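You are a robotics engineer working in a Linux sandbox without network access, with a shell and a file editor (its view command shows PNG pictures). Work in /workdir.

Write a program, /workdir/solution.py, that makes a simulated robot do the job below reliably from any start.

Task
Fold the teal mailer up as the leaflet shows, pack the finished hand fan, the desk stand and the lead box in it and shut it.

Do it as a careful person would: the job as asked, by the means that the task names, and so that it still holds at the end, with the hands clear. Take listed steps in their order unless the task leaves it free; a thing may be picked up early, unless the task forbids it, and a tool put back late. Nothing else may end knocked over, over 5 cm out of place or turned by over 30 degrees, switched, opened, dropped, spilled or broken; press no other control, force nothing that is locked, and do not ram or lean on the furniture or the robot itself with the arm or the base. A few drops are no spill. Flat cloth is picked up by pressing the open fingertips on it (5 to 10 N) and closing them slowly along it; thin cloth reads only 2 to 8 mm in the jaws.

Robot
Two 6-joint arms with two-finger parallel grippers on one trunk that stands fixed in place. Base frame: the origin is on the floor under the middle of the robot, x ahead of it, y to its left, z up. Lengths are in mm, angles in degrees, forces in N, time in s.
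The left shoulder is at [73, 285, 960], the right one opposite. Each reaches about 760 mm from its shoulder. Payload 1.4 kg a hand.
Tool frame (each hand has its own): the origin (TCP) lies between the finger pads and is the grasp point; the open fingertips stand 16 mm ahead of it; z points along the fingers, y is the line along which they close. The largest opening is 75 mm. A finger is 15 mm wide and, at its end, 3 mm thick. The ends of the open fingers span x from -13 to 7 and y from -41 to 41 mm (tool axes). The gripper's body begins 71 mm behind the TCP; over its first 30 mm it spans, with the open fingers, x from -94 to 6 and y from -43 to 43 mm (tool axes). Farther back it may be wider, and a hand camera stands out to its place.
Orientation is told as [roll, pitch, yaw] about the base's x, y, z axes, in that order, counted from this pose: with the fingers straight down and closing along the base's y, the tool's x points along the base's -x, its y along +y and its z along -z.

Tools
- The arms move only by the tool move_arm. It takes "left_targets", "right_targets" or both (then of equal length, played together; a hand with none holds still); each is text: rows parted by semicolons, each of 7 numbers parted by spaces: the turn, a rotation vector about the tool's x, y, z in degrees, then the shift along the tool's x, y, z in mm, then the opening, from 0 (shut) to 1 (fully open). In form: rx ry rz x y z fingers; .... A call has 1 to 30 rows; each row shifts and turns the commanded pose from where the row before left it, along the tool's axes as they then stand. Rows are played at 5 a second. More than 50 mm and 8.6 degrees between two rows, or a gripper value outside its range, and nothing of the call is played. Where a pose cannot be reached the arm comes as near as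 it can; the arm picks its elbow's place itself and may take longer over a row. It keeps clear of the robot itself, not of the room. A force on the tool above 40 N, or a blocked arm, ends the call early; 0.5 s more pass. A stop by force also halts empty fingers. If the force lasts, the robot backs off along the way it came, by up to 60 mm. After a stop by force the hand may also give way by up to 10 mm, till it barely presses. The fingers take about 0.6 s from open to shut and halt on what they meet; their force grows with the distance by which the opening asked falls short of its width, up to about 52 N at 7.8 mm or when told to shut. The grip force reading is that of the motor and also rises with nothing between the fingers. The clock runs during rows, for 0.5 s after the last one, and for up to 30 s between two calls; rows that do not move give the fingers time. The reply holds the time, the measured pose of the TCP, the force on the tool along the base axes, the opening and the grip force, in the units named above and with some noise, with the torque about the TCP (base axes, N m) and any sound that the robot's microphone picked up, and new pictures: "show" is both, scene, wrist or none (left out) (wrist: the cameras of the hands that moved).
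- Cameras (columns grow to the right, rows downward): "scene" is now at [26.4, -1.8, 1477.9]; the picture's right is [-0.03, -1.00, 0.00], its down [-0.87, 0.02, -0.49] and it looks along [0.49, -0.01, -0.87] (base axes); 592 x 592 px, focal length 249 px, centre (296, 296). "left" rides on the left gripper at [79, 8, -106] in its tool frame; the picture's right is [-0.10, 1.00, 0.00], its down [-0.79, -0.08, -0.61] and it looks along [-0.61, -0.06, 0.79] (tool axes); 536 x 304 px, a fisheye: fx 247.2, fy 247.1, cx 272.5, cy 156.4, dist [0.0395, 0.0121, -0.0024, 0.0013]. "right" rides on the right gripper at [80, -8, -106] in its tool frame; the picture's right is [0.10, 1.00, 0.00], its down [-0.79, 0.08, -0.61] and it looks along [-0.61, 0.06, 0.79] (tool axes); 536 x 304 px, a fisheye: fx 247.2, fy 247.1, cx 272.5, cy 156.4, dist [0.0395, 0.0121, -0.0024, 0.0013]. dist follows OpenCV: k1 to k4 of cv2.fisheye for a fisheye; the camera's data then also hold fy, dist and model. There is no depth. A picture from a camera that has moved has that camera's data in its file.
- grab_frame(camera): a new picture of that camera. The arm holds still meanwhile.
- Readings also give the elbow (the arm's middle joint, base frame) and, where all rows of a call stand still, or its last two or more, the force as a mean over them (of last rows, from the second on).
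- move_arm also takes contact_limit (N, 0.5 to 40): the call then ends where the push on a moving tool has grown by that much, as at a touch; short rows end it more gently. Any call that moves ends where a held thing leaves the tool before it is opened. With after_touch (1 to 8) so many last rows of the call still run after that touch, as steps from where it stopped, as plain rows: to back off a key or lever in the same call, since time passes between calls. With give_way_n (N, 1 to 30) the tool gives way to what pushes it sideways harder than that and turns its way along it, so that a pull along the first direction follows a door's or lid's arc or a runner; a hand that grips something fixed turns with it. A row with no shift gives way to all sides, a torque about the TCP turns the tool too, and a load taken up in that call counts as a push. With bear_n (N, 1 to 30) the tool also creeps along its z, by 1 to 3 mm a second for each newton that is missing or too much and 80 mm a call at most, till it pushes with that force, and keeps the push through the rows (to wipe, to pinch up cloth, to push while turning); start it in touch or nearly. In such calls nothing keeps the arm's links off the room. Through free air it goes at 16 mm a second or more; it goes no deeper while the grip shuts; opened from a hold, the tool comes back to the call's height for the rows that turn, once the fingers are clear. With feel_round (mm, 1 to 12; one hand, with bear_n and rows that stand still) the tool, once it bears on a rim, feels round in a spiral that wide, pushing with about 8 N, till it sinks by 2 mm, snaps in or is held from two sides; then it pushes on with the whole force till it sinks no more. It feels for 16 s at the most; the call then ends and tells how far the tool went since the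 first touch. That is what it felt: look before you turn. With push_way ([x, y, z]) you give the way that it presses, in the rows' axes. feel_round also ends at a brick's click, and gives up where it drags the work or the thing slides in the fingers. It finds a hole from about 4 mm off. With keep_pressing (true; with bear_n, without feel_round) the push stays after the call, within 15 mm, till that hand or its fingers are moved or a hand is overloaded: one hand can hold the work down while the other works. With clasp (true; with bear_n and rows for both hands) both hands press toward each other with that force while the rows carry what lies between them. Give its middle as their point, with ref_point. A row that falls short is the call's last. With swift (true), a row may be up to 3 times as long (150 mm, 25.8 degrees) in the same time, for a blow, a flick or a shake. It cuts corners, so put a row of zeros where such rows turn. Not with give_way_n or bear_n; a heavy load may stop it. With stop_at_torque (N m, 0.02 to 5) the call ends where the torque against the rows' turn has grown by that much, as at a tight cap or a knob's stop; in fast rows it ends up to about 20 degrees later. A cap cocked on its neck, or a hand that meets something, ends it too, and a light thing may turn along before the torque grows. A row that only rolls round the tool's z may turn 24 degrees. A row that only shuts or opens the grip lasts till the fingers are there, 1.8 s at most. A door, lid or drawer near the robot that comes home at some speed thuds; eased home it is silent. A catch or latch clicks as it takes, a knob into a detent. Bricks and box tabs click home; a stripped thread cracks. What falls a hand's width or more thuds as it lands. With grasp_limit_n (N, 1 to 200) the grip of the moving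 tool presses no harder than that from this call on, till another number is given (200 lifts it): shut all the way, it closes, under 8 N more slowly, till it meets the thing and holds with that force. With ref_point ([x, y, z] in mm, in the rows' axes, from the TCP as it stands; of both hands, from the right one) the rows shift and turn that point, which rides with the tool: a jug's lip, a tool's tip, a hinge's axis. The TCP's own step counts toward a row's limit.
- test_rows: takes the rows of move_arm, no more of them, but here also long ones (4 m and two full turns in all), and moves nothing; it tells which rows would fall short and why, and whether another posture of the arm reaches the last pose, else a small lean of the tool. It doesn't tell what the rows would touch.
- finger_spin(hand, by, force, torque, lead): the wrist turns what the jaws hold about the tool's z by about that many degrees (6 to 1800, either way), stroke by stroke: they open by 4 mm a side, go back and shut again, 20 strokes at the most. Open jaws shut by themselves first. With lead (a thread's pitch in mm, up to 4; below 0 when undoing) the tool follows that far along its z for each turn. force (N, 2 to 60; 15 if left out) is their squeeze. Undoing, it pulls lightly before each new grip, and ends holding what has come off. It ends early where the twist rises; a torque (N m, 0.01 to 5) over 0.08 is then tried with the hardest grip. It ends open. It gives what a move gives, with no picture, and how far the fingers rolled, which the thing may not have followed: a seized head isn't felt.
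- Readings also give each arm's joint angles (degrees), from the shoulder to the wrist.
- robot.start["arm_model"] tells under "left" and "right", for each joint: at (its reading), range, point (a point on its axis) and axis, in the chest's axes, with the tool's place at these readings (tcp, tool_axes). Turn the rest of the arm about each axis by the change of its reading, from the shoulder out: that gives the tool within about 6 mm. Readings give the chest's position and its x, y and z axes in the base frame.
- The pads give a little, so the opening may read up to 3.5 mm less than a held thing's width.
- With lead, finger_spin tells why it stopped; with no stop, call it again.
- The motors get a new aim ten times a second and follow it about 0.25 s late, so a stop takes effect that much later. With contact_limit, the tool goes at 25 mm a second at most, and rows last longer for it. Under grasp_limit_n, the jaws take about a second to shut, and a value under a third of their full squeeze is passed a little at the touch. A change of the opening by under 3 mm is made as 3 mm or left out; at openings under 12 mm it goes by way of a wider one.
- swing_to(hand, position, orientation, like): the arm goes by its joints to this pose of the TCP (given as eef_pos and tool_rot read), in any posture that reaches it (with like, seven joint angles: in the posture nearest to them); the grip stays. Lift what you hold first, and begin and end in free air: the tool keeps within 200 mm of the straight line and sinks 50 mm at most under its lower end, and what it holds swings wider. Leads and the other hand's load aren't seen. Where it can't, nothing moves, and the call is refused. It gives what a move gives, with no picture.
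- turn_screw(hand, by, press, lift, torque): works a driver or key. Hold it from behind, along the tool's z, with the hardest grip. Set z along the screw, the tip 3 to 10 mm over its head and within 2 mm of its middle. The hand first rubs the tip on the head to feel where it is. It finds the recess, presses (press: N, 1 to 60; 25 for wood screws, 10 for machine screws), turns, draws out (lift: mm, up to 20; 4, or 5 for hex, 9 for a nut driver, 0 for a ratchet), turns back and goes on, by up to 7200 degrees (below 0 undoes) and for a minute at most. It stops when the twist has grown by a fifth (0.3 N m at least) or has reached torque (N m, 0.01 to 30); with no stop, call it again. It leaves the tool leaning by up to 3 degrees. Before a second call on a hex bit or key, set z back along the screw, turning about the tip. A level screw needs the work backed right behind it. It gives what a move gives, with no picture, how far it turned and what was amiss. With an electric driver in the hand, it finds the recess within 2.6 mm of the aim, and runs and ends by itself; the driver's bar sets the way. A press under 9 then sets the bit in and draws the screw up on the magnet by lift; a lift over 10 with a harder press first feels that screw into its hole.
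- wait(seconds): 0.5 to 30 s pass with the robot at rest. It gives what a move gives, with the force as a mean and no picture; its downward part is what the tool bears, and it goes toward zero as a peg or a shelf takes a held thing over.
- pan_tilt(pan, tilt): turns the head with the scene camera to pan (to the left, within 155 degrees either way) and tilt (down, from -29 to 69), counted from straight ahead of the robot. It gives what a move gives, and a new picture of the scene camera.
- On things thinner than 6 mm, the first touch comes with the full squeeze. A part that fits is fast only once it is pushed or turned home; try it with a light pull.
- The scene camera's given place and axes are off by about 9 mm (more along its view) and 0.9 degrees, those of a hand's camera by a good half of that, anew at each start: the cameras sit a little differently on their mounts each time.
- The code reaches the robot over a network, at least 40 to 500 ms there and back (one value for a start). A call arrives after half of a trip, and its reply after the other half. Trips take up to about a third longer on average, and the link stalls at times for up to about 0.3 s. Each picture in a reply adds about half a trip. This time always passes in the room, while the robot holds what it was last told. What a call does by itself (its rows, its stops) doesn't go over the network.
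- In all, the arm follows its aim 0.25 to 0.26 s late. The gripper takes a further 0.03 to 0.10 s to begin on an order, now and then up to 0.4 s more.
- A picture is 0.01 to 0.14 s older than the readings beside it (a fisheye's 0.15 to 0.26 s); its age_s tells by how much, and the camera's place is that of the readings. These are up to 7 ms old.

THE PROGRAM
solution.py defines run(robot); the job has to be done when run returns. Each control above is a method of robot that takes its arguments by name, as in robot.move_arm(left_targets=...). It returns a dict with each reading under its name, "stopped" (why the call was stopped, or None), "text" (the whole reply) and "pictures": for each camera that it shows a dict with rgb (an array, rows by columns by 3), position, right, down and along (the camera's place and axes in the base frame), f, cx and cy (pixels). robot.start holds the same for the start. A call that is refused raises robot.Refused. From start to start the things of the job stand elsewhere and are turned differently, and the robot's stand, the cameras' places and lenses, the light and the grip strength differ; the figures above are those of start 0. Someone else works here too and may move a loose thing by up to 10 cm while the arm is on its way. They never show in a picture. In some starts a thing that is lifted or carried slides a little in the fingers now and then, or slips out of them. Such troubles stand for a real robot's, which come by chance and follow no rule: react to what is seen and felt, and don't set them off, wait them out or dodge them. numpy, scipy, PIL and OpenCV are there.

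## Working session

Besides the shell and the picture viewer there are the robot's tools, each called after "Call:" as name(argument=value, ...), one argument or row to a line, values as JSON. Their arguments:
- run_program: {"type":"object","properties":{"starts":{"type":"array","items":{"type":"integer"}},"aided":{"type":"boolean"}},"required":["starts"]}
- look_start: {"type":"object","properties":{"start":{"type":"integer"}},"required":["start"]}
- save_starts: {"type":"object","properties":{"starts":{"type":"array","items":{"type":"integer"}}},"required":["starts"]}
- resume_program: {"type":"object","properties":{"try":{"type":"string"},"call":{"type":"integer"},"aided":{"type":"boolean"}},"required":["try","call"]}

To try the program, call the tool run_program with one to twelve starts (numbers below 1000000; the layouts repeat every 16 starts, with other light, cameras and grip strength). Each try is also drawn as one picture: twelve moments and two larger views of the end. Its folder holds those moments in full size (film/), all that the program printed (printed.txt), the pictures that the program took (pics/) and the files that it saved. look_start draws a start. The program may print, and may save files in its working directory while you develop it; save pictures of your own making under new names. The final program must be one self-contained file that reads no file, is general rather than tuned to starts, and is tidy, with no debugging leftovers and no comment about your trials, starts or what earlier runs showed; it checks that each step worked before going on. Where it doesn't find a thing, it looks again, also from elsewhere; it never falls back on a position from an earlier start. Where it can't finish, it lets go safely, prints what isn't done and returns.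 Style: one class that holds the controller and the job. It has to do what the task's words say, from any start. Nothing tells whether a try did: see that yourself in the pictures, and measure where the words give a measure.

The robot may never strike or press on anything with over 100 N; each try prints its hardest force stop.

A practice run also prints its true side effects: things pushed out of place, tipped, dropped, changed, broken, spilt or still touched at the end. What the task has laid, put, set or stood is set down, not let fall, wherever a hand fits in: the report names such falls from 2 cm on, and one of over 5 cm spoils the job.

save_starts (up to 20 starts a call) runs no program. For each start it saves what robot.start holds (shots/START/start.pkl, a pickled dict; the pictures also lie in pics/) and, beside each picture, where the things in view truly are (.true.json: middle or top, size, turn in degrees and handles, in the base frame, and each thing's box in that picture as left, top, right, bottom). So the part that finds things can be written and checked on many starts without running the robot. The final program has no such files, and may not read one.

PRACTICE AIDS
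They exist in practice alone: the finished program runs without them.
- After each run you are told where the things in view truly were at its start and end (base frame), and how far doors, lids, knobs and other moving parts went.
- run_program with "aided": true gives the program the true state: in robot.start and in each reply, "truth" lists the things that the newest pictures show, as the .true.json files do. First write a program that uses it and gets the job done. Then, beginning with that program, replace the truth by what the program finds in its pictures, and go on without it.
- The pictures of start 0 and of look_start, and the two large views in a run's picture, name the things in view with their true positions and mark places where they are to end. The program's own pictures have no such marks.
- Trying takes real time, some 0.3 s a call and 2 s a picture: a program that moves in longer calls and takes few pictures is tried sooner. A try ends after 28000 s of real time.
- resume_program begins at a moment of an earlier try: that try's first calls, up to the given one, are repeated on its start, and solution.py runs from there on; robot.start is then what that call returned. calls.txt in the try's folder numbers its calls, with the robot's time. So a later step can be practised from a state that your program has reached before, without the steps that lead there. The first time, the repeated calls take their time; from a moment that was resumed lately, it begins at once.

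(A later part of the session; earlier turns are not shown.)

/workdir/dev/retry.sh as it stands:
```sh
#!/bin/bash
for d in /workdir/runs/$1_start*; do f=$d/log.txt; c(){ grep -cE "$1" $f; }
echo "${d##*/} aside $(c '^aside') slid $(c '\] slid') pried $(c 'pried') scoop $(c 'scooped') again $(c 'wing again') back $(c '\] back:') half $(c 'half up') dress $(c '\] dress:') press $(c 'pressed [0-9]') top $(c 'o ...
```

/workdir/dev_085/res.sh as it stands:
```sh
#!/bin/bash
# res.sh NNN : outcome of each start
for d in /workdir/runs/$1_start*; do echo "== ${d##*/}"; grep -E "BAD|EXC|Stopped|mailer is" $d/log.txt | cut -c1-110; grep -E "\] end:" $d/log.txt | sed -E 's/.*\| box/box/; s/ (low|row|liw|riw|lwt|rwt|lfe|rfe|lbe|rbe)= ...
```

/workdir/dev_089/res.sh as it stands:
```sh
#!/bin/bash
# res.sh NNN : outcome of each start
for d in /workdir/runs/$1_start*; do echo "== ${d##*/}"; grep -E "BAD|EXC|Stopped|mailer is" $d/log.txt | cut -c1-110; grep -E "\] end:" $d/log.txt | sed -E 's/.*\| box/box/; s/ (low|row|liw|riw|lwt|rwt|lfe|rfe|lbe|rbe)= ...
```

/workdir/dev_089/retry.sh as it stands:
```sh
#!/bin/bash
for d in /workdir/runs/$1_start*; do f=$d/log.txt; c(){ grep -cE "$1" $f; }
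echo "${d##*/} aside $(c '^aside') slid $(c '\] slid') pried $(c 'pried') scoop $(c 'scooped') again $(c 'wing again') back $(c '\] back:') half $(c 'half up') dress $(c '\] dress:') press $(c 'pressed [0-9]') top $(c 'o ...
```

```bash
cd /workdir; dev/res.sh 089; dev/retry.sh 089; cat dev/f.sh; tail -60 runs/089_start36/log.txt | cut -c1-260
```

```text
== 089_start23
The mailer is folded, packed and shut.
box 417 -10 741 4 0 rwing=89  tabl=105.9,0.7 tabr=105.8,0.4
== 089_start29
The mailer is folded, packed and shut.
box 419 -23 741 2 0  tabl=105.9,0.7 tabr=105.8,0.4
== 089_start30
The mailer is folded, packed and shut.
box 417 -21 741 2 0  tabl=105.8,0.5 tabr=105.9,0.8
== 089_start31
The mailer is folded, packed and shut.
box 405 -19 741 -1 0  tabl=105.8,0.4 tabr=105.9,0.6
== 089_start32
The mailer is folded, packed and shut.
box 421 -18 741 2 0 rwing=89  tabl=105.9,0.3 tabr=105.9,0.8
== 089_start33
The mailer is folded, packed and shut.
box 410 -13 741 0 0  tabl=105.9,0.7 tabr=105.8,0.5
== 089_start34
The mailer is folded, packed and shut.
box 416 -24 741 3 0  tabl=105.8,0.5 tabr=105.9,0.7
== 089_start35
The mailer is folded, packed and shut.
box 419 -17 741 2 0  tabl=105.8,0.5 tabr=105.8,0.5
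== 089_start36
Stopped: the mailer does not tip back. Not done: fold up the back and front walls; fold in the ears and the si
box 406 55 742 7 0 
== 089_start37
The mailer is folded, packed and shut.
box 404 -22 741 0 0  tabl=105.8,0.5 tabr=105.9,0.8
== 089_start38
The mailer is folded, packed and shut.
box 420 -26 741 -1 0  tabl=105.9,0.7 tabr=105.9,0.6
== 089_start40
The mailer is folded, packed and shut.
box 412 -12 741 1 0  tabl=105.9,0.7 tabr=105.8,0.4
089_start23 aside 2 slid 3 pried 1 scoop 1 again 3 back 2 half 0 dress 1 press 2 top 0 take 5 over 5 side 1 flap 1 wings 1 in 1 A 1 40N 0 reach 1
089_start29 aside 2 slid 1 pried 1 scoop 1 again 3 back 2 half 0 dress 1 press 2 top 0 take 5 over 5 side 1 flap 1 wings 1 in 1 A 1 40N 0 reach 0
089_start30 aside 2 slid 3 pried 1 scoop 1 again 3 back 2 half 1 dress 1 press 2 top 0 take 5 over 5 side 1 flap 1 wings 1 in 1 A 1 40N 0 reach 0
089_start31 aside 3 slid 1 pried 1 scoop 1 again 3 back 2 half 0 dress 1 press 2 top 0 take 6 over 5 side 1 flap 1 wings 1 in 1 A 1 40N 0 reach 0
089_start32 aside 3 slid 1 pried 1 scoop 1 again 3 back 3 half 0 dress 1 press 2 top 0 take 6 over 5 side 1 flap 1 wings 1 in 1 A 1 40N 1 reach 0
089_start33 aside 4 slid 2 pried 1 scoop 1 again 3 back 2 half 0 dress 1 press 2 top 0 take 7 over 5 side 1 flap 1 wings 1 in 1 A 1 40N 1 reach 0
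089_start34 aside 3 slid 3 pried 1 scoop 1 again 3 back 2 half 1 dress 1 press 2 top 0 take 6 over 5 side 1 flap 1 wings 1 in 1 A 1 40N 0 reach 1
089_start35 aside 3 slid 3 pried 1 scoop 1 again 3 back 2 half 0 dress 1 press 2 top 0 take 6 over 5 side 1 flap 1 wings 1 in 1 A 1 40N 0 reach 0
089_start36 aside 3 slid 2 pried 1 scoop 1 again 2 back 3 half 1 dress 0 press 0 top 0 take 3 over 0 side 0 flap 0 wings 0 in 0 A 0 40N 0 reach 5
089_start37 aside 2 slid 1 pried 1 scoop 1 again 3 back 2 half 0 dress 1 press 2 top 0 take 5 over 5 side 1 flap 1 wings 1 in 1 A 1 40N 0 reach 1
089_start38 aside 3 slid 2 pried 1 scoop 1 again 3 back 2 half 1 dress 1 press 2 top 0 take 7 over 5 side 1 flap 1 wings 1 in 1 A 1 40N 0 reach 0
089_start40 aside 2 slid 2 pried 1 scoop 1 again 3 back 2 half 1 dress 1 press 2 top 0 take 5 over 5 side 1 flap 1 wings 1 in 1 A 1 40N 0 reach 2
#!/bin/bash
# f.sh RUNDIR FROM TO [drop-regex] : log between two patterns, short
awk -v a="$2" -v b="$3" '$0~a{p=1} p{print} p&&$0~b{exit}' /workdir/runs/$1/log.txt | sed -E "s/ (${4:-liw|riw|low|row|lwt|rwt|lfe|rfe|lbe|rbe|bw|fw|tabl|tabr})=[-0-9.,]+//g; s/ +/ /g; s/\[ /[/g; s/(-?[0-9]+)\.[0-9]? /\1 /g; s/(-?[0-9]+)\.[0-9]? ?\]/\1]/g; s/ r=[0-9.]+//; s/ 74[0-2] / /" | cut -c1-${W:-170}
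== MARK cleared call 122 t 189.3
  locate[124] d= [ 1.  -0.4] 0.1 q 0.92 0.04  | box 324 43 741 -4 0  
carried [368.9  43.4   1.2]
carried [382.2  45.3   3. ]
  locate[132] d= [ 1.7 -0.1] -0.2 q 0.94 0.04  | box 370 45 741 1 0  
[132] slid: l [ -7.9 197.9 109.7] e=[ 3.6 -2.5 -0.3] r=0.9 F=[-0.1  0.4 -0.5] o=0.0
== MARK prepare call 132 t 206.5
  locate[134] d= [ 1.6 -0.1] -0.2 q 0.94 0.04  | box 370 45 741 1 0  
[145] pried: r [ 197.1 -103.5   36.4] e=[-8.9 48.8 11.8] r=6.4 F=[-1.1 -0.6 -1.8] o=75.0
[146] left: r [ 206.9 -165.5   14.1] e=[ 0.9  3.1 -7.6] r=1.6 F=[ 5.   1.7 -1.6] o=75.0
[152] scooped: r [ 209.  -141.3   33.2] e=[  3.  -10.6   1. ] r=1.2 F=[-4.9 -5.2  0.5] o=30.5
[154] pinch: r [ 214.6 -120.6   28.1] e=[ 8.8 -5.8  5.8] r=1.5 F=[ 4.3 -1.6  1.7] o=2.2
  locate[157] d= [2.5 0.1] -0.5 q 0.93 0.05  | box 369 50 742 2 0 rwing=56 
[163] bw 64: r [ 127.2 -133.   140.1] e=[ 13.  -10.6   5.3] r=6.7 F=[ 4.  -0.5 -1. ] o=2.2
  locate[166] d= [ 2.5 -0.6] -0.7 q 0.91 0.04 back=12+1 lid=-0+6 right_wing=32+1 | box 368 46 742 1 0 bw=12 rwing=32 
[169] wing again: r [ 192.7 -111.2   43.6] e=[ 2.5  2.3 -0.8] r=0.2 F=[ 3.3 -0.3 -0.2] o=2.0
[170] bw 48 at 52 -1.6: r [ 151.1 -116.3  104.4] e=[ 1.3 -2.  -1.8] r=0.1 F=[ 4.4 -1.3 -2.7] o=2.0
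[171] bw 72 at 73 -1.9: r [ 105.4 -120.5  126. ] e=[ 2.9 -5.1 -5.1] r=1.5 F=[ 4.  -0.8 -2.4] o=2.0
[172] bw 90 at 89 -1.5: r [  66.9 -122.3  138.4] e=[ 3.5 -6.6  1.5] r=0.8 F=[ 4.2 -2.2  0.2] o=2.0
[173] held: r [  64.2 -122.8  138. ] e=[ 0.9 -7.1  1.1] r=0.7 F=[ 4.5 -1.2  0.8] o=2.0
[174] back: r [ 150.2 -120.3  102.8] e=[ 0.2 -6.  -3.5] r=1.5 F=[-2.5 -1.4  2.2] o=2.0
  locate[176] d= [ 1.9 -1. ] -0.8 q 0.9 0.04 back=12+17 lid=10-6 right_wing=12+7 | box 357 44 742 -3 0 l=10 rwing=12 
[177] half up: r [ 150.9 -159.5  118.3] e=[-4.7 -4.5 -7.5] r=1.5 F=[ 1.1  0.9 -0.6] o=37.0
  locate[179] d= [ 2.  -1.3] -0.7 q 0.93 0.04  | box 357 44 742 -3 0  
carried [376.2  43.   -0.5]
carried [383.2  44.5   2. ]
  locate[187] d= [ 2.4 -0.4] -0.5 q 0.92 0.04  | box 375 46 742 1 0 rwing=11 
[187] slid: l [ -8.1 198.8 110.9] e=[ 5.4 -0.6  0.9] r=1.0 F=[-0.1  0.1 -1.1] o=0.0
  locate[194] d= [ 2.6 -0.7] -0.7 q 0.89 0.04 back=25+1 lid=10-6 right_wing=11+8 | box 376 45 742 1 0 bw=25 rwing=11 
[199] wing again: r [ 158.2 -114.2   56.2] e=[-7.   1.5 -3.1] r=7.5 F=[-3.3 -0.5  0.9] o=2.0
[200] bw 56 at 61 -2.0: r [ 119.4 -114.9   95.7] e=[-0.2  0.5  1.4] r=0.7 F=[ 4.8  0.6 -0.8] o=2.0
[201] bw 80 at 81 -2.0: r [  82.  -121.   105.8] e=[ 1.8 -4.7 -2.6] r=2.1 F=[ 4.  -1.3 -0.4] o=2.0
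[202] bw 104 at 104 -2.0: r [  35.9 -124.6  106.5] e=[-1.5 -8.1 -0. ] r=2.1 F=[ 3.5 -4.9  2.3] o=2.0
[203] bw 122 at 116 0.2: r [  12.5 -121.7  102.8] e=[ 5.4 -5.3  9. ] r=1.8 F=[ 0.8 -5.  10.5] o=2.0
[204] bw 140 at 126 5.0: r [   0.  -120.    87.9] e=[18.1 -3.7 15.2] r=6.2 F=[ 0.8 -5.4 13.4] o=2.0
  # 205 stopped in row 7 (right hand): the arm was blocked; 
[206] bw 158 at 131 5.0: r [  -1.6 -119.4   78. ] e=[1.8 0.5 3.4] r=1.6 F=[ 0.3 -1.   0.9] o=2.0
  # 207 right hand out of reach, row 9 (row 9: the arm would meet the robot's body; short by 9.0 mm and 2.0 degrees) stopped in row 10 (right hand): the arm w
[209] held: r [  -3.5 -119.4   77.8] e=[1.3 0.2 2.8] r=0.7 F=[ 1.  -0.3 -0.7] o=2.0
[210] back: r [  63.2 -121.7  104.2] e=[-0.2 -5.2 -5.5] r=0.7 F=[-1.5 -3.   3.1] o=2.0
  locate[211] d= [ 7.1 -3.4] 2.3 q 0.91 0.06 back=30+16 lid=59-17 | box 342 50 757 -12 7 bw=30 lbe=2 lfe=4 low=4 lwt=3 l=59 rwing=-9 
[212] bw 90 at 87 1.1: r [  67.1 -120.7  112.5] e=[ 6.8 -4.3 -4.1] r=1.3 F=[ 5.5 -3.2  1.7] o=2.0
[213] bw 114 at 118 -0.5: r [   4.4 -121.2  104.8] e=[-10.6  -4.7  -1.8] r=3.5 F=[ 4.8 -7.1  4.6] o=2.0
[214] bw 138 at 142 -2.0: r [ -49.3 -111.9   83.5] e=[-26.4   4.4   4. ] r=7.3 F=[ 0.8  4.5 10.3] o=2.2
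[215] bw 162 at 153 1.5: r [-82.1 -99.9  70.6] e=[-34.9  16.3  32.2] r=13.4 F=[-6.5 -4.4 22.4] o=2.2
[217] held: r [ -89.9 -100.3   56. ] e=[-41.   15.9  23.5] r=14.8 F=[-7.3  2.1 16.3] o=2.0
  # 218 right hand out of reach, row 3 (row 3: the arm would meet the robot's body; short by 5.0 mm and 3.0 degrees)
  # 219 right hand out of reach, row 1 (row 1: the arm would meet the robot's body; short by 12.0 mm and 5.0 degrees)
  # 220 right hand out of reach, row 1 (row 1: the arm would meet the robot's body; short by 14.0 mm and 6.0 degrees)
  # 221 right hand out of reach, row 1 (row 1: the arm would meet the robot's body; short by 25.0 mm and 7.0 degrees)
[222] back: r [  51.9 -114.   118.1] e=[-11.5   2.5   2.5] r=4.4 F=[-2.5 -2.3  2.6] o=2.0
  locate[223] d= [ 3.4 -1.9] 0.8 q 0.89 0.07 back=30+67 lid=1-17 | box 336 52 748 -16 3 lbe=-36 lfe=3 low=3 rbe=-36 rwing=-8 
== MARK back wall call 223 t 398.8
[225] tipped: r [ 154.  -106.6   93.8] e=[ 1.9  8.5 15.6] r=5.7 F=[-3.1  0.4  5.3] o=2.0
  locate[226] d= [-0.9 -1.9] -0.2 q 0.89 0.05 floor=4+3 back=75-14 | box 399 59 748 2 4 bw=75 lbe=-15 l=-37 rbe=-31 rwing=21 
at RuntimeError('the mailer does not tip back') ['do_job:1854', 'fold_walls:1792', 'raise_front_wall:1027']
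Stopped: the mailer does not tip back. Not done: fold up the back and front walls; fold in the ears and the side walls; pack the desk stand, the lead box and the hand fan; tuck in the wings and the flap and shut the lid.
[233 419s] end: l [-149.1  375.1  205.2] e=[-4.9 -4.2  1.2] r=1.3 F=[2.8 0.7 0.3] o=75.0 | box 406 55 742 7 0 lbe=-25 
   items {' fan': (158, 324, 22, -97, 0), 'tand': (62, -382, 13, -8, 0), ' box': (72, -304, 11, -7, 0)}
== MARK end call 233 t 419.0
```

```bash
cd /workdir && ls runs/089_start36/pics | tail -20; ls runs/089_start36/film; cat dev/t8.py; python3 dev/t8.py 089_start36 186 212 left 1; python3 dev/t8.py 089_start36 194 212 right 1; sed -n 186,212p runs/089_start36/calls.txt | cut -c1-250
```

```text
185_scene.json
185_scene.png
195_scene.json
195_scene.png
206_scene.json
206_scene.png
209_scene.json
209_scene.png
217_scene.json
217_scene.png
224_scene.json
224_scene.png
242_scene.json
242_scene.png
255_scene.json
255_scene.png
258_scene.json
258_scene.png
265_scene.json
265_scene.png
00_0s.png
01_24s.png
02_61s.png
03_86s.png
04_104s.png
05_150s.png
06_190s.png
07_234s.png
08_278s.png
09_319s.png
10_406s.png
11_419s.png
import sys,glob,pickle
exec(''.join(open(f).read() for f in sorted(glob.glob('/workdir/dev/g[0-8].py'))))
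np.set_printoptions(precision=1,suppress=True,linewidth=200)
run,a,b,hand=sys.argv[1],int(sys.argv[2]),int(sys.argv[3]),sys.argv[4]
for x in pickle.load(open(f'/workdir/runs/{run}/rec.pkl','rb'))['rec']:
    if a<=x['n']<=b:
        r=x['r']; print(x['n'],x['control'],r.get('t'),r.get(hand+'_eef_pos'),r.get(hand+'_tool_rot'),'F',r.get(hand+'_wrist_force'),'o',r.get(hand+'_opening'),'cmd',x['cmd'][hand][0],'goal',x['goal'][hand][0],r.get('stopped'))
        if len(sys.argv)>5: print('    ',x['args'])
186 move_arm 318.9 [366.0, 248.4, 860.5] [-0.8, -19.3, -81.4] F [-0.1, 0.1, -1.1] o 0.0 cmd [363.6 247.9 868.3] goal [359.8 249.4 865. ] None
     {'left_targets': '-3.357 -2.151 -1.078 -10.150 9.342 -1.562 0.000; 0.469 -1.208 2.536 -4.723 5.397 -37.765 0.000; -0.011 -0.090 -0.000 1.925 0.226 -23.758 0.000; -0.013 -0.090 0.000 1.860 0.179 -23.756 0.000; -0.014 -0.089 0.001 1.796 0.131 -23.741 0.000; -0.015 -0.087 0.001 1.731 0.086 -23.713 0.000', 'right_targets': '1.542 -1.831 -2.211 -14.317 -14.905 1.451 0.000; -3.204 0.229 -0.066 7.737 6.984 -35.809 0.000; 0.630 -0.490 -0.224 -2.250 -7.311 -25.398 0.000; 0.014 0.041 -0.014 2.184 -2.776 -23.738 0.000; 0.012 0.043 -0.014 2.200 -2.710 -23.729 0.000; 0.010 0.046 -0.013 2.216 -2.642 -23.705 0.000'}
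187 grab_frame None None None F None o None cmd [363.6 247.9 868.3] goal [359.8 249.4 865. ] None
     {'camera': 'scene'}
188 move_arm 324.6 [376.3, 256.4, 843.5] [-26.3, 5.5, 45.9] F [2.3, -0.1, 0.0] o 0.0 cmd [378.  258.8 846. ] goal [373.6 256.8 854. ] None
     {'left_targets': '0.886 -0.114 -5.045 2.302 -2.434 4.812 0.000; 0.886 -0.114 -5.045 2.513 -2.147 4.842 0.000; -1.781 -1.760 -5.550 -3.123 9.058 0.791 0.000; -1.230 -1.607 -5.736 -2.615 6.547 0.852 0.000; -0.039 -0.844 -6.298 0.331 0.848 0.407 0.000; -0.040 -0.845 -6.297 0.232 0.875 0.408 0.000; -0.039 -0.846 -6.295 0.132 0.891 0.411 0.000; -0.039 -0.847 -6.293 0.030 0.894 0.416 0.000; 0.295 -0.282 -6.599 4.427 -1.059 2.339 0.000; 0.446 0.164 -6.829 7.816 -1.807 3.601 0.000; -0.008 -0.864 -6.290 -0.379 0.652 0.467 0.000; -0.007 -0.862 -6.289 -0.446 0.605 0.486 0.000; -0.006 -0.860 -6.287 -0.508 0.551 0.504 0.000; -0.022 -1.350 -6.037 -2.103 -0.526 -1.773 0.000; 0.054 -1.847 -5.779 -3.532 -1.918 -4.070 0.000; -0.218 -1.346 -6.055 -1.996 -0.006 -1.457 0.000; -0.919 -1.093 -6.293 -1.244 2.979 0.852 0.000; -1.020 -1.230 -6.306 -1.657 3.214 1.035 0.000; -0.038 -0.831 -6.312 -0.677 0.213 0.816 0.000; -0.038 -0.832 -6.310 -0.693 0.135 0.820 0.000; -0.038 -0.832 -6.309 -0.701 0.055 0.821 0.000'}
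189 move_arm 326.1 [374.4, 217.5, 776.0] [-25.2, 6.5, 47.1] F [0.0, 0.4, 0.6] o 0.0 cmd [373.6 215.1 767.5] goal [374.2 216.9 785. ] None
     {'left_targets': '-1.357 1.600 -0.052 11.950 7.262 28.252 0.000; 0.046 -0.152 0.052 5.203 1.612 18.788 0.000; 0.055 -0.151 0.053 5.213 1.560 18.785 0.000; 0.064 -0.148 0.053 5.233 1.517 18.791 0.000'}
190 move_arm 327.2 [376.4, 217.0, 757.5] [-25.6, 6.1, 47.6] F [0.4, 1.3, 1.1] o 0.0 cmd [373.5 215.2 750.8] goal [374.2 216.9 768. ] None
     {'left_targets': '0.023 -0.018 0.011 -0.801 3.578 7.484 0.000; 0.024 -0.018 0.018 -0.812 3.585 7.487 0.000'}
191 move_arm 329.3 [376.6, 217.2, 749.4] [-26.1, 5.5, 47.6] F [-2.4, 2.3, 9.7] o 0.0 cmd [364.3 219.8 731.1] goal [374.2 216.9 757. ] None
     {'left_targets': '-0.429 -0.042 -0.043 0.113 2.918 2.345 0.000; -0.428 -0.042 -0.040 0.119 2.900 2.344 0.000; -0.428 -0.042 -0.038 0.126 2.883 2.343 0.000; -0.427 -0.042 -0.036 0.133 2.865 2.343 0.000; -0.427 -0.042 -0.034 0.139 2.847 2.342 0.000; -0.426 -0.042 -0.032 0.145 2.830 2.341 0.000'}
192 move_arm 330.8 [376.0, 217.8, 748.4] [-26.1, 5.4, 47.7] F [-3.1, 3.8, 18.1] o 0.0 cmd [347.3 228.  716.6] goal [374.2 216.9 757. ] None
     {'left_targets': '-1.523 -0.118 -0.116 1.156 7.455 2.434 0.000; -1.529 -0.107 -0.095 1.220 7.433 2.442 0.000; -1.534 -0.096 -0.075 1.282 7.410 2.451 0.000'}
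193 move_arm 333.8 [376.0, 217.7, 748.4] [-26.1, 5.5, 47.7] F [-4.1, 4.2, 18.2] o 0.0 cmd [347.3 228.  716.6] goal [374.2 216.9 757. ] None
     {'right_targets': '-1.537 -0.493 4.703 4.759 -3.461 2.591 0.600; -1.537 -0.493 4.703 4.478 -3.909 2.452 0.600; -1.464 -2.277 5.667 1.197 -12.816 -6.493 0.600; -1.460 -2.274 5.668 -0.348 -12.685 -6.821 0.600; -1.456 -2.271 5.669 -1.881 -12.395 -7.083 0.600; -1.452 -2.268 5.670 -3.386 -11.950 -7.277 0.600; -1.448 -2.265 5.672 -4.844 -11.354 -7.400 0.600; -1.445 -2.262 5.674 -6.240 -10.616 -7.451 0.600; -1.441 -2.260 5.677 -7.556 -9.744 -7.429 0.600; -1.437 -2.258 5.681 -8.780 -8.749 -7.335 0.600; -1.433 -2.257 5.685 -9.897 -7.642 -7.170 0.600'}
194 grab_frame None None None F None o None cmd [347.3 228.  716.6] goal [374.2 216.9 757. ] None
     {'camera': 'scene'}
195 move_arm 336.4 [376.1, 217.7, 748.3] [-26.2, 5.5, 47.7] F [-5.4, 4.4, 19.7] o 0.0 cmd [347.3 228.  716.6] goal [374.2 216.9 757. ] None
     {'right_targets': '-5.060 2.119 -4.504 -9.853 0.324 31.890 0.600; -4.852 1.558 -0.789 -9.787 -4.633 27.104 0.600; -4.878 1.607 -0.713 -9.843 -6.641 26.191 0.600; -4.517 -1.857 -5.840 -10.561 -9.451 25.233 0.600; -1.942 -2.527 -6.293 -3.795 -11.181 14.765 0.600; -1.942 -2.527 -6.293 -1.875 -11.989 14.497 0.600'}
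196 move_arm 338.2 [376.1, 217.6, 748.3] [-26.3, 5.5, 47.7] F [-3.7, 4.0, 19.3] o 0.0 cmd [347.3 228.  716.6] goal [374.2 216.9 757. ] None
     {'right_targets': '0.463 -0.256 1.895 -22.328 15.611 0.992 0.600; -0.318 -0.220 0.029 1.380 0.634 12.008 0.600; 1.285 2.431 2.867 18.115 -17.440 18.674 0.600; -0.189 0.763 1.755 0.828 0.760 12.138 0.600; -0.844 2.186 4.882 8.379 7.807 10.800 0.600'}
197 move_arm 339.1 [376.1, 217.6, 748.3] [-26.3, 5.5, 47.7] F [-4.8, 3.7, 19.9] o 0.0 cmd [347.3 228.  716.6] goal [374.2 216.9 757. ] None
     {'right_targets': '0.112 0.419 1.036 0.516 1.844 2.719 0.600'}
198 move_arm 340.1 [376.2, 217.6, 748.3] [-26.3, 5.6, 47.7] F [-4.2, 3.0, 19.5] o 0.0 cmd [347.3 228.  716.6] goal [374.2 216.9 757. ] None
     {'right_targets': '-0.118 0.191 -3.191 0.028 -1.159 1.962 0.600'}
199 move_arm 341.7 [376.3, 216.9, 748.5] [-26.5, 5.6, 47.6] F [-2.9, 3.7, 17.3] o 0.0 cmd [347.3 228.  716.6] goal [374.2 216.9 757. ] None
     {'right_targets': '0.215 -0.329 0.199 -0.024 -2.102 -3.442 0.000; 0.000 0.000 0.000 0.000 0.000 -0.000 0.000; -0.000 -0.000 0.000 0.000 0.000 0.000 0.000; 0.000 0.000 0.000 0.000 0.000 0.000 0.000', 'grasp_limit_n': 200}
200 move_arm 344.1 [376.5, 215.4, 748.5] [-26.9, 5.9, 47.3] F [-2.8, 2.2, 15.8] o 0.0 cmd [347.3 228.  716.6] goal [374.2 216.9 757. ] None
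     {'right_targets': '3.501 2.107 6.681 -10.587 27.744 -11.800 0.000; 3.817 -2.076 -2.451 -6.035 5.927 -0.471 0.000; 3.007 -1.477 -1.227 2.898 11.309 -2.226 0.000; 0.646 -1.288 -2.078 2.372 5.773 -1.928 0.000; 0.636 -1.289 -2.086 2.125 5.853 -2.047 0.000; -2.697 -1.689 -5.398 1.222 8.869 -1.854 0.000; -0.501 -1.073 -2.334 2.339 5.113 -2.182 0.000; -1.336 -1.966 -4.749 5.643 9.125 -4.699 0.000'}
201 move_arm 345.9 [376.6, 213.7, 748.6] [-27.2, 6.0, 47.1] F [-2.7, 2.0, 15.5] o 0.0 cmd [347.3 228.  716.6] goal [374.2 216.9 757. ] None
     {'right_targets': '0.174 -0.921 -3.094 2.004 0.821 -2.489 0.000; 0.204 -0.891 -3.064 1.863 0.881 -2.670 0.000; -1.523 -1.477 -5.274 4.542 9.591 -3.166 0.000; -1.930 -0.973 -5.359 5.490 10.218 -1.492 0.000; -1.866 -0.553 -5.294 5.912 10.473 -0.786 0.000'}
202 move_arm 348.0 [376.8, 213.8, 748.5] [-27.2, 5.9, 47.1] F [-2.6, 2.7, 15.2] o 0.0 cmd [347.3 228.  716.6] goal [374.2 216.9 757. ] None
     {'right_targets': '-3.358 1.179 -1.218 13.260 22.998 -0.506 0.000; -1.191 0.005 -6.527 3.464 9.974 4.531 0.000; 2.116 0.660 -5.329 1.770 -5.462 -0.049 0.000; 0.665 0.835 -2.349 4.235 4.799 -0.279 0.000; 0.406 0.102 -2.740 1.852 5.735 0.381 0.000; 0.402 0.101 -2.733 1.540 5.833 0.328 0.000'}
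203 move_arm 349.5 [376.9, 213.8, 748.5] [-27.2, 5.9, 47.1] F [-1.7, 2.9, 14.3] o 0.0 cmd [347.3 228.  716.6] goal [374.2 216.9 757. ] None
     {'right_targets': '0.945 0.272 -5.867 2.868 11.272 0.889 0.000; 0.952 0.426 -5.889 2.486 11.156 1.035 0.000; 0.961 0.580 -5.912 2.110 10.942 1.192 0.000'}
204 move_arm 351.4 [377.0, 213.8, 748.4] [-27.2, 5.9, 47.1] F [-2.3, 3.5, 15.8] o 0.0 cmd [347.3 228.  716.6] goal [374.2 216.9 757. ] None
     {'right_targets': '-0.529 0.504 -1.202 3.161 14.138 1.750 0.000; -0.577 0.449 -1.189 2.671 14.352 1.719 0.000; -0.261 0.894 -1.597 6.712 12.128 2.448 0.000; -0.232 0.860 -1.710 5.558 11.742 2.132 0.000; 0.279 0.821 -2.533 2.434 6.788 0.867 0.000; 0.257 0.807 -2.520 2.103 6.811 0.860 0.000'}
205 move_arm 354.1 [377.9, 213.2, 749.2] [-27.9, 6.1, 47.0] F [-1.2, 2.6, 5.2] o 0.0 cmd [347.3 228.  716.6] goal [374.2 216.9 757. ] stopped in row 7 (right hand): the arm was blocked; the commanded pose is now the measured one
     {'right_targets': '-1.271 0.624 0.432 1.994 15.880 1.149 0.000; -1.319 0.577 0.425 1.790 15.860 1.182 0.000; -1.362 0.529 0.413 1.601 15.789 1.226 0.000; 0.518 0.993 -2.481 3.618 5.252 1.678 0.000; 0.499 0.982 -2.479 3.487 5.192 1.815 0.000; 1.189 0.808 -2.575 3.726 3.127 2.689 0.000; 1.176 0.813 -2.579 3.782 3.268 2.914 0.000'}
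206 move_arm 355.4 [377.1, 213.6, 748.5] [-27.2, 6.0, 47.1] F [-2.5, 2.6, 16.8] o 0.0 cmd [347.3 228.  716.6] goal [374.2 216.9 757. ] None
     {'left_targets': '-4.597 -0.993 -0.855 2.169 19.145 9.009 0.000; -2.874 -0.219 -0.213 2.207 14.101 4.428 0.000; -2.168 -0.139 -0.112 1.797 10.505 3.406 0.000'}
207 move_arm 358.5 [378.3, 213.1, 749.4] [-27.7, 6.1, 47.2] F [-1.3, 3.6, 4.0] o 0.0 cmd [347.3 228.  716.6] goal [374.2 216.9 757. ] stopped in row 10 (right hand): the arm was blocked; the commanded pose is now the measured one
     {'right_targets': '-3.662 -0.928 6.783 -8.842 27.017 -0.828 0.000; -2.039 -0.058 2.722 -2.650 14.273 -0.449 0.000; -1.912 -0.019 2.542 -2.295 13.537 -0.365 0.000; -1.787 0.014 2.369 -1.975 12.801 -0.284 0.000; -1.663 0.042 2.202 -1.687 12.069 -0.207 0.000; -1.540 0.064 2.042 -1.433 11.345 -0.133 0.000; -1.420 0.080 1.889 -1.212 10.632 -0.063 0.000; -1.303 0.091 1.744 -1.022 9.935 0.004 0.000; -1.189 0.097 1.606 -0.863 9.257 0.068 0.000; -1.078 0.098 1.476 -0.733 8.599 0.130 0.000; -0.971 0.094 1.353 -0.630 7.964 0.189 0.000; -1.345 0.145 1.726 -0.385 9.980 0.158 0.000'}
208 move_arm 359.8 [377.2, 213.8, 748.4] [-27.4, 5.9, 47.3] F [-4.1, 4.7, 19.4] o 0.0 cmd [347.3 228.  716.6] goal [374.2 216.9 757. ] None
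     {'left_targets': '-4.418 -0.906 -0.677 2.301 19.545 9.092 0.000; -2.874 -0.219 -0.213 2.207 14.101 4.428 0.000; -2.168 -0.139 -0.112 1.797 10.505 3.406 0.000'}
209 wait 366.5 [377.3, 213.7, 748.3] [-27.4, 5.9, 47.3] F [-3.5, 3.7, 18.5] o 0.0 cmd [347.3 228.  716.6] goal [374.2 216.9 757. ] None
     {'seconds': 6}
210 move_arm 370.8 [379.9, 215.9, 747.9] [-27.6, 5.2, 47.6] F [-5.1, 5.0, 22.0] o 0.0 cmd [347.3 228.  716.6] goal [374.2 216.9 757. ] None
     {'right_targets': '-2.664 -1.268 4.801 -5.070 10.263 -1.126 0.000; -2.664 -1.268 4.801 -4.210 10.691 -0.535 0.000; -2.906 -1.136 5.602 -3.200 7.680 0.888 0.000; -3.267 -1.067 6.010 -4.700 11.276 -0.240 0.000; -3.220 -0.934 5.951 -3.804 11.424 -0.006 0.000; -0.116 -0.827 3.747 -0.881 -11.691 -2.324 0.000; -0.142 -0.851 3.740 -1.661 -11.647 -2.345 0.000; -0.171 -0.873 3.740 -2.452 -11.512 -2.370 0.000; -0.137 -0.515 3.726 -0.841 -11.961 -1.772 0.000; -0.160 -0.536 3.725 -1.635 -11.841 -1.824 0.000; -0.554 -0.443 4.423 0.969 -8.064 -0.553 0.000; -0.799 0.018 5.023 5.916 -5.665 1.228 0.000; -0.205 -0.233 3.830 -1.202 -11.268 -1.136 0.000; -0.222 -0.251 3.833 -1.904 -11.086 -1.178 0.000; -0.393 0.046 4.164 0.115 -9.583 -0.107 0.000; -0.398 0.041 4.162 -0.539 -9.550 -0.159 0.000; -0.403 0.036 4.163 -1.187 -9.466 -0.213 0.000'}
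211 grab_frame None None None F None o None cmd [347.3 228.  716.6] goal [374.2 216.9 757. ] None
     {'camera': 'scene'}
212 move_arm 375.5 [378.9, 215.3, 748.2] [-27.5, 5.5, 47.6] F [-2.9, 3.3, 17.9] o 0.0 cmd [347.3 228.  716.6] goal [374.2 216.9 757. ] None
     {'right_targets': '-0.715 0.088 6.532 -0.679 3.903 -0.555 0.000; -0.723 0.131 6.565 -0.259 3.952 -0.569 0.000; -0.724 0.172 6.591 0.152 3.934 -0.586 0.000; -0.719 0.212 6.611 0.545 3.851 -0.604 0.000; -0.709 0.249 6.623 0.913 3.708 -0.623 0.000; -0.692 0.283 6.628 1.249 3.507 -0.640 0.000; -0.672 0.313 6.626 1.549 3.255 -0.656 0.000; -0.647 0.338 6.617 1.809 2.959 -0.670 0.000; -0.620 0.360 6.600 2.025 2.624 -0.680 0.000; -0.590 0.376 6.576 2.196 2.258 -0.686 0.000; -0.325 -0.825 -5.149 -0.439 3.683 0.032 0.000; -0.325 -0.825 -5.149 -0.767 3.629 0.061 0.000; -0.941 -0.098 -2.867 5.923 3.731 2.836 0.000; -0.843 -0.032 -2.831 5.789 3.115 2.284 0.000; -0.749 -0.180 -2.762 5.311 2.778 1.208 0.000; -0.700 0.003 -2.767 5.433 2.556 1.364 0.000; -0.700 0.014 -2.759 5.288 2.819 1.368 0.000'}
194 grab_frame None None None F None o None cmd [ 483.7 -231.   909.2] goal [ 489.  -235.   916.1] None
     {'camera': 'scene'}
195 move_arm 336.4 [546.1, -136.1, 812.0] [57.8, -36.7, 24.8] F [-2.7, 0.9, 0.1] o 45.2 cmd [ 548.2 -127.1  810.3] goal [ 557.7 -137.4  833.2] None
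     {'right_targets': '-5.060 2.119 -4.504 -9.853 0.324 31.890 0.600; -4.852 1.558 -0.789 -9.787 -4.633 27.104 0.600; -4.878 1.607 -0.713 -9.843 -6.641 26.191 0.600; -4.517 -1.857 -5.840 -10.561 -9.451 25.233 0.600; -1.942 -2.527 -6.293 -3.795 -11.181 14.765 0.600; -1.942 -2.527 -6.293 -1.875 -11.989 14.497 0.600'}
196 move_arm 338.2 [537.0, -81.5, 791.9] [60.3, -29.5, 23.2] F [-2.9, -0.1, 0.6] o 45.2 cmd [534.1 -77.4 789.9] goal [547.6 -84.6 806.4] None
     {'right_targets': '0.463 -0.256 1.895 -22.328 15.611 0.992 0.600; -0.318 -0.220 0.029 1.380 0.634 12.008 0.600; 1.285 2.431 2.867 18.115 -17.440 18.674 0.600; -0.189 0.763 1.755 0.828 0.760 12.138 0.600; -0.844 2.186 4.882 8.379 7.807 10.800 0.600'}
197 move_arm 339.1 [530.9, -81.7, 783.3] [60.7, -26.2, 22.3] F [2.5, 0.0, -1.1] o 45.2 cmd [532.3 -74.6 789.8] goal [547.6 -84.6 806.4] None
     {'right_targets': '0.112 0.419 1.036 0.516 1.844 2.719 0.600'}
198 move_arm 340.1 [539.9, -76.3, 802.3] [59.3, -30.3, 24.0] F [-2.7, -0.6, 1.3] o 45.2 cmd [532.7 -73.3 788. ] goal [547.6 -84.6 806.4] None
     {'right_targets': '-0.118 0.191 -3.191 0.028 -1.159 1.962 0.600'}
199 move_arm 341.7 [533.8, -78.1, 795.9] [60.4, -28.8, 23.5] F [-3.3, -0.5, 0.9] o 2.0 cmd [534.4 -76.9 788. ] goal [547.6 -84.6 806.4] None
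     {'right_targets': '0.215 -0.329 0.199 -0.024 -2.102 -3.442 0.000; 0.000 0.000 0.000 0.000 0.000 -0.000 0.000; -0.000 -0.000 0.000 0.000 0.000 0.000 0.000; 0.000 0.000 0.000 0.000 0.000 0.000 0.000', 'grasp_limit_n': 200}
200 move_arm 344.1 [499.2, -77.0, 841.8] [45.5, -43.3, 29.0] F [4.8, 0.6, -0.8] o 2.0 cmd [488.5 -69.4 855. ] goal [498.3 -84.5 842.3] None
     {'right_targets': '3.501 2.107 6.681 -10.587 27.744 -11.800 0.000; 3.817 -2.076 -2.451 -6.035 5.927 -0.471 0.000; 3.007 -1.477 -1.227 2.898 11.309 -2.226 0.000; 0.646 -1.288 -2.078 2.372 5.773 -1.928 0.000; 0.636 -1.289 -2.086 2.125 5.853 -2.047 0.000; -2.697 -1.689 -5.398 1.222 8.869 -1.854 0.000; -0.501 -1.073 -2.334 2.339 5.113 -2.182 0.000; -1.336 -1.966 -4.749 5.643 9.125 -4.699 0.000'}
201 move_arm 345.9 [463.0, -85.4, 850.0] [33.7, -61.7, 50.2] F [4.0, -1.3, -0.4] o 2.0 cmd [450.2 -78.2 856.4] goal [459.6 -86.9 854.5] None
     {'right_targets': '0.174 -0.921 -3.094 2.004 0.821 -2.489 0.000; 0.204 -0.891 -3.064 1.863 0.881 -2.670 0.000; -1.523 -1.477 -5.274 4.542 9.591 -3.166 0.000; -1.930 -0.973 -5.359 5.490 10.218 -1.492 0.000; -1.866 -0.553 -5.294 5.912 10.473 -0.786 0.000'}
202 move_arm 348.0 [417.8, -89.5, 848.8] [-14.6, -68.1, 104.9] F [3.5, -4.9, 2.3] o 2.0 cmd [402.3 -81.1 839. ] goal [417.2 -87.6 852.2] None
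     {'right_targets': '-3.358 1.179 -1.218 13.260 22.998 -0.506 0.000; -1.191 0.005 -6.527 3.464 9.974 4.531 0.000; 2.116 0.660 -5.329 1.770 -5.462 -0.049 0.000; 0.665 0.835 -2.349 4.235 4.799 -0.279 0.000; 0.406 0.102 -2.740 1.852 5.735 0.381 0.000; 0.402 0.101 -2.733 1.540 5.833 0.328 0.000'}
203 move_arm 349.5 [394.5, -86.8, 847.9] [-49.4, -56.5, 139.4] F [0.9, -5.0, 10.5] o 2.0 cmd [370.9 -83.7 825.3] goal [386.2 -87.8 839.7] None
     {'right_targets': '0.945 0.272 -5.867 2.868 11.272 0.889 0.000; 0.952 0.426 -5.889 2.486 11.156 1.035 0.000; 0.961 0.580 -5.912 2.110 10.942 1.192 0.000'}
204 move_arm 351.4 [380.5, -85.2, 835.0] [-65.7, -34.9, 154.7] F [0.9, -5.4, 13.4] o 2.0 cmd [321.5 -94.5 776.6] goal [360.1 -87.8 818.7] None
     {'right_targets': '-0.529 0.504 -1.202 3.161 14.138 1.750 0.000; -0.577 0.449 -1.189 2.671 14.352 1.719 0.000; -0.261 0.894 -1.597 6.712 12.128 2.448 0.000; -0.232 0.860 -1.710 5.558 11.742 2.132 0.000; 0.279 0.821 -2.533 2.434 6.788 0.867 0.000; 0.257 0.807 -2.520 2.103 6.811 0.860 0.000'}
205 move_arm 354.1 [373.6, -85.2, 823.8] [-74.1, -11.5, 157.7] F [-0.3, -3.3, 1.8] o 2.0 cmd [321.5 -94.5 776.6] goal [340.8 -87.7 790.1] stopped in row 7 (right hand): the arm was blocked; the commanded pose is now the measured one
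     {'right_targets': '-1.271 0.624 0.432 1.994 15.880 1.149 0.000; -1.319 0.577 0.425 1.790 15.860 1.182 0.000; -1.362 0.529 0.413 1.601 15.789 1.226 0.000; 0.518 0.993 -2.481 3.618 5.252 1.678 0.000; 0.499 0.982 -2.479 3.487 5.192 1.815 0.000; 1.189 0.808 -2.575 3.726 3.127 2.689 0.000; 1.176 0.813 -2.579 3.782 3.268 2.914 0.000'}
206 move_arm 355.4 [374.0, -85.3, 824.6] [-74.2, -11.5, 157.7] F [0.3, -1.0, 0.9] o 2.0 cmd [373.6 -85.2 823.8] goal [340.8 -87.7 790.1] None
     {'left_targets': '-4.597 -0.993 -0.855 2.169 19.145 9.009 0.000; -2.874 -0.219 -0.213 2.207 14.101 4.428 0.000; -2.168 -0.139 -0.112 1.797 10.505 3.406 0.000'}
207 move_arm 358.5 [371.7, -85.2, 823.7] [-75.3, -11.0, 157.4] F [0.1, -2.7, 1.6] o 2.0 cmd [373.6 -85.2 823.8] goal [338.4 -87.8 784.6] stopped in row 10 (right hand): the arm was blocked; the commanded pose is now the measured one
     {'right_targets': '-3.662 -0.928 6.783 -8.842 27.017 -0.828 0.000; -2.039 -0.058 2.722 -2.650 14.273 -0.449 0.000; -1.912 -0.019 2.542 -2.295 13.537 -0.365 0.000; -1.787 0.014 2.369 -1.975 12.801 -0.284 0.000; -1.663 0.042 2.202 -1.687 12.069 -0.207 0.000; -1.540 0.064 2.042 -1.433 11.345 -0.133 0.000; -1.420 0.080 1.889 -1.212 10.632 -0.063 0.000; -1.303 0.091 1.744 -1.022 9.935 0.004 0.000; -1.189 0.097 1.606 -0.863 9.257 0.068 0.000; -1.078 0.098 1.476 -0.733 8.599 0.130 0.000; -0.971 0.094 1.353 -0.630 7.964 0.189 0.000; -1.345 0.145 1.726 -0.385 9.980 0.158 0.000'}
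208 move_arm 359.8 [371.9, -85.2, 824.2] [-75.4, -10.9, 157.4] F [0.3, 0.6, -1.0] o 2.0 cmd [371.7 -85.2 823.7] goal [370.1 -90.9 818.7] None
     {'left_targets': '-4.418 -0.906 -0.677 2.301 19.545 9.092 0.000; -2.874 -0.219 -0.213 2.207 14.101 4.428 0.000; -2.168 -0.139 -0.112 1.797 10.505 3.406 0.000'}
209 wait 366.5 [371.8, -85.4, 824.3] [-75.4, -10.9, 157.4] F [1.0, -0.3, -0.7] o 2.0 cmd [371.7 -85.2 823.7] goal [370.3 -90.9 819.2] None
     {'seconds': 6}
210 move_arm 370.8 [439.7, -87.2, 846.1] [0.9, -67.9, 86.9] F [-1.5, -3.0, 3.1] o 2.0 cmd [435.9 -84.4 842.8] goal [442.9 -87.4 855.4] None
     {'right_targets': '-2.664 -1.268 4.801 -5.070 10.263 -1.126 0.000; -2.664 -1.268 4.801 -4.210 10.691 -0.535 0.000; -2.906 -1.136 5.602 -3.200 7.680 0.888 0.000; -3.267 -1.067 6.010 -4.700 11.276 -0.240 0.000; -3.220 -0.934 5.951 -3.804 11.424 -0.006 0.000; -0.116 -0.827 3.747 -0.881 -11.691 -2.324 0.000; -0.142 -0.851 3.740 -1.661 -11.647 -2.345 0.000; -0.171 -0.873 3.740 -2.452 -11.512 -2.370 0.000; -0.137 -0.515 3.726 -0.841 -11.961 -1.772 0.000; -0.160 -0.536 3.725 -1.635 -11.841 -1.824 0.000; -0.554 -0.443 4.423 0.969 -8.064 -0.553 0.000; -0.799 0.018 5.023 5.916 -5.665 1.228 0.000; -0.205 -0.233 3.830 -1.202 -11.268 -1.136 0.000; -0.222 -0.251 3.833 -1.904 -11.086 -1.178 0.000; -0.393 0.046 4.164 0.115 -9.583 -0.107 0.000; -0.398 0.041 4.162 -0.539 -9.550 -0.159 0.000; -0.403 0.036 4.163 -1.187 -9.466 -0.213 0.000'}
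211 grab_frame None None None F None o None cmd [435.9 -84.4 842.8] goal [442.9 -87.4 855.4] None
     {'camera': 'scene'}
212 move_arm 375.5 [395.0, -92.3, 852.3] [66.6, -43.8, 20.2] F [4.9, -4.1, 1.7] o 2.0 cmd [367.4 -80.6 856.8] goal [390.4 -94.3 861. ] None
     {'right_targets': '-0.715 0.088 6.532 -0.679 3.903 -0.555 0.000; -0.723 0.131 6.565 -0.259 3.952 -0.569 0.000; -0.724 0.172 6.591 0.152 3.934 -0.586 0.000; -0.719 0.212 6.611 0.545 3.851 -0.604 0.000; -0.709 0.249 6.623 0.913 3.708 -0.623 0.000; -0.692 0.283 6.628 1.249 3.507 -0.640 0.000; -0.672 0.313 6.626 1.549 3.255 -0.656 0.000; -0.647 0.338 6.617 1.809 2.959 -0.670 0.000; -0.620 0.360 6.600 2.025 2.624 -0.680 0.000; -0.590 0.376 6.576 2.196 2.258 -0.686 0.000; -0.325 -0.825 -5.149 -0.439 3.683 0.032 0.000; -0.325 -0.825 -5.149 -0.767 3.629 0.061 0.000; -0.941 -0.098 -2.867 5.923 3.731 2.836 0.000; -0.843 -0.032 -2.831 5.789 3.115 2.284 0.000; -0.749 -0.180 -2.762 5.311 2.778 1.208 0.000; -0.700 0.003 -2.767 5.433 2.556 1.364 0.000; -0.700 0.014 -2.759 5.288 2.819 1.368 0.000'}
186 318.9 s move_arm
187 319.1 s grab_frame
188 324.6 s move_arm
189 326.1 s move_arm
190 327.2 s move_arm
191 329.3 s move_arm
192 330.8 s move_arm
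193 333.8 s move_arm
194 333.9 s grab_frame
195 336.4 s move_arm
196 338.2 s move_arm
197 339.1 s move_arm
198 340.1 s move_arm
199 341.7 s move_arm
200 344.1 s move_arm
201 345.9 s move_arm
202 348.0 s move_arm
203 349.5 s move_arm
204 351.4 s move_arm
205 354.1 s move_arm
206 355.4 s move_arm
207 358.5 s move_arm
208 359.8 s move_arm
209 366.5 s wait
210 370.8 s move_arm
211 371.0 s grab_frame
212 375.5 s move_arm
```

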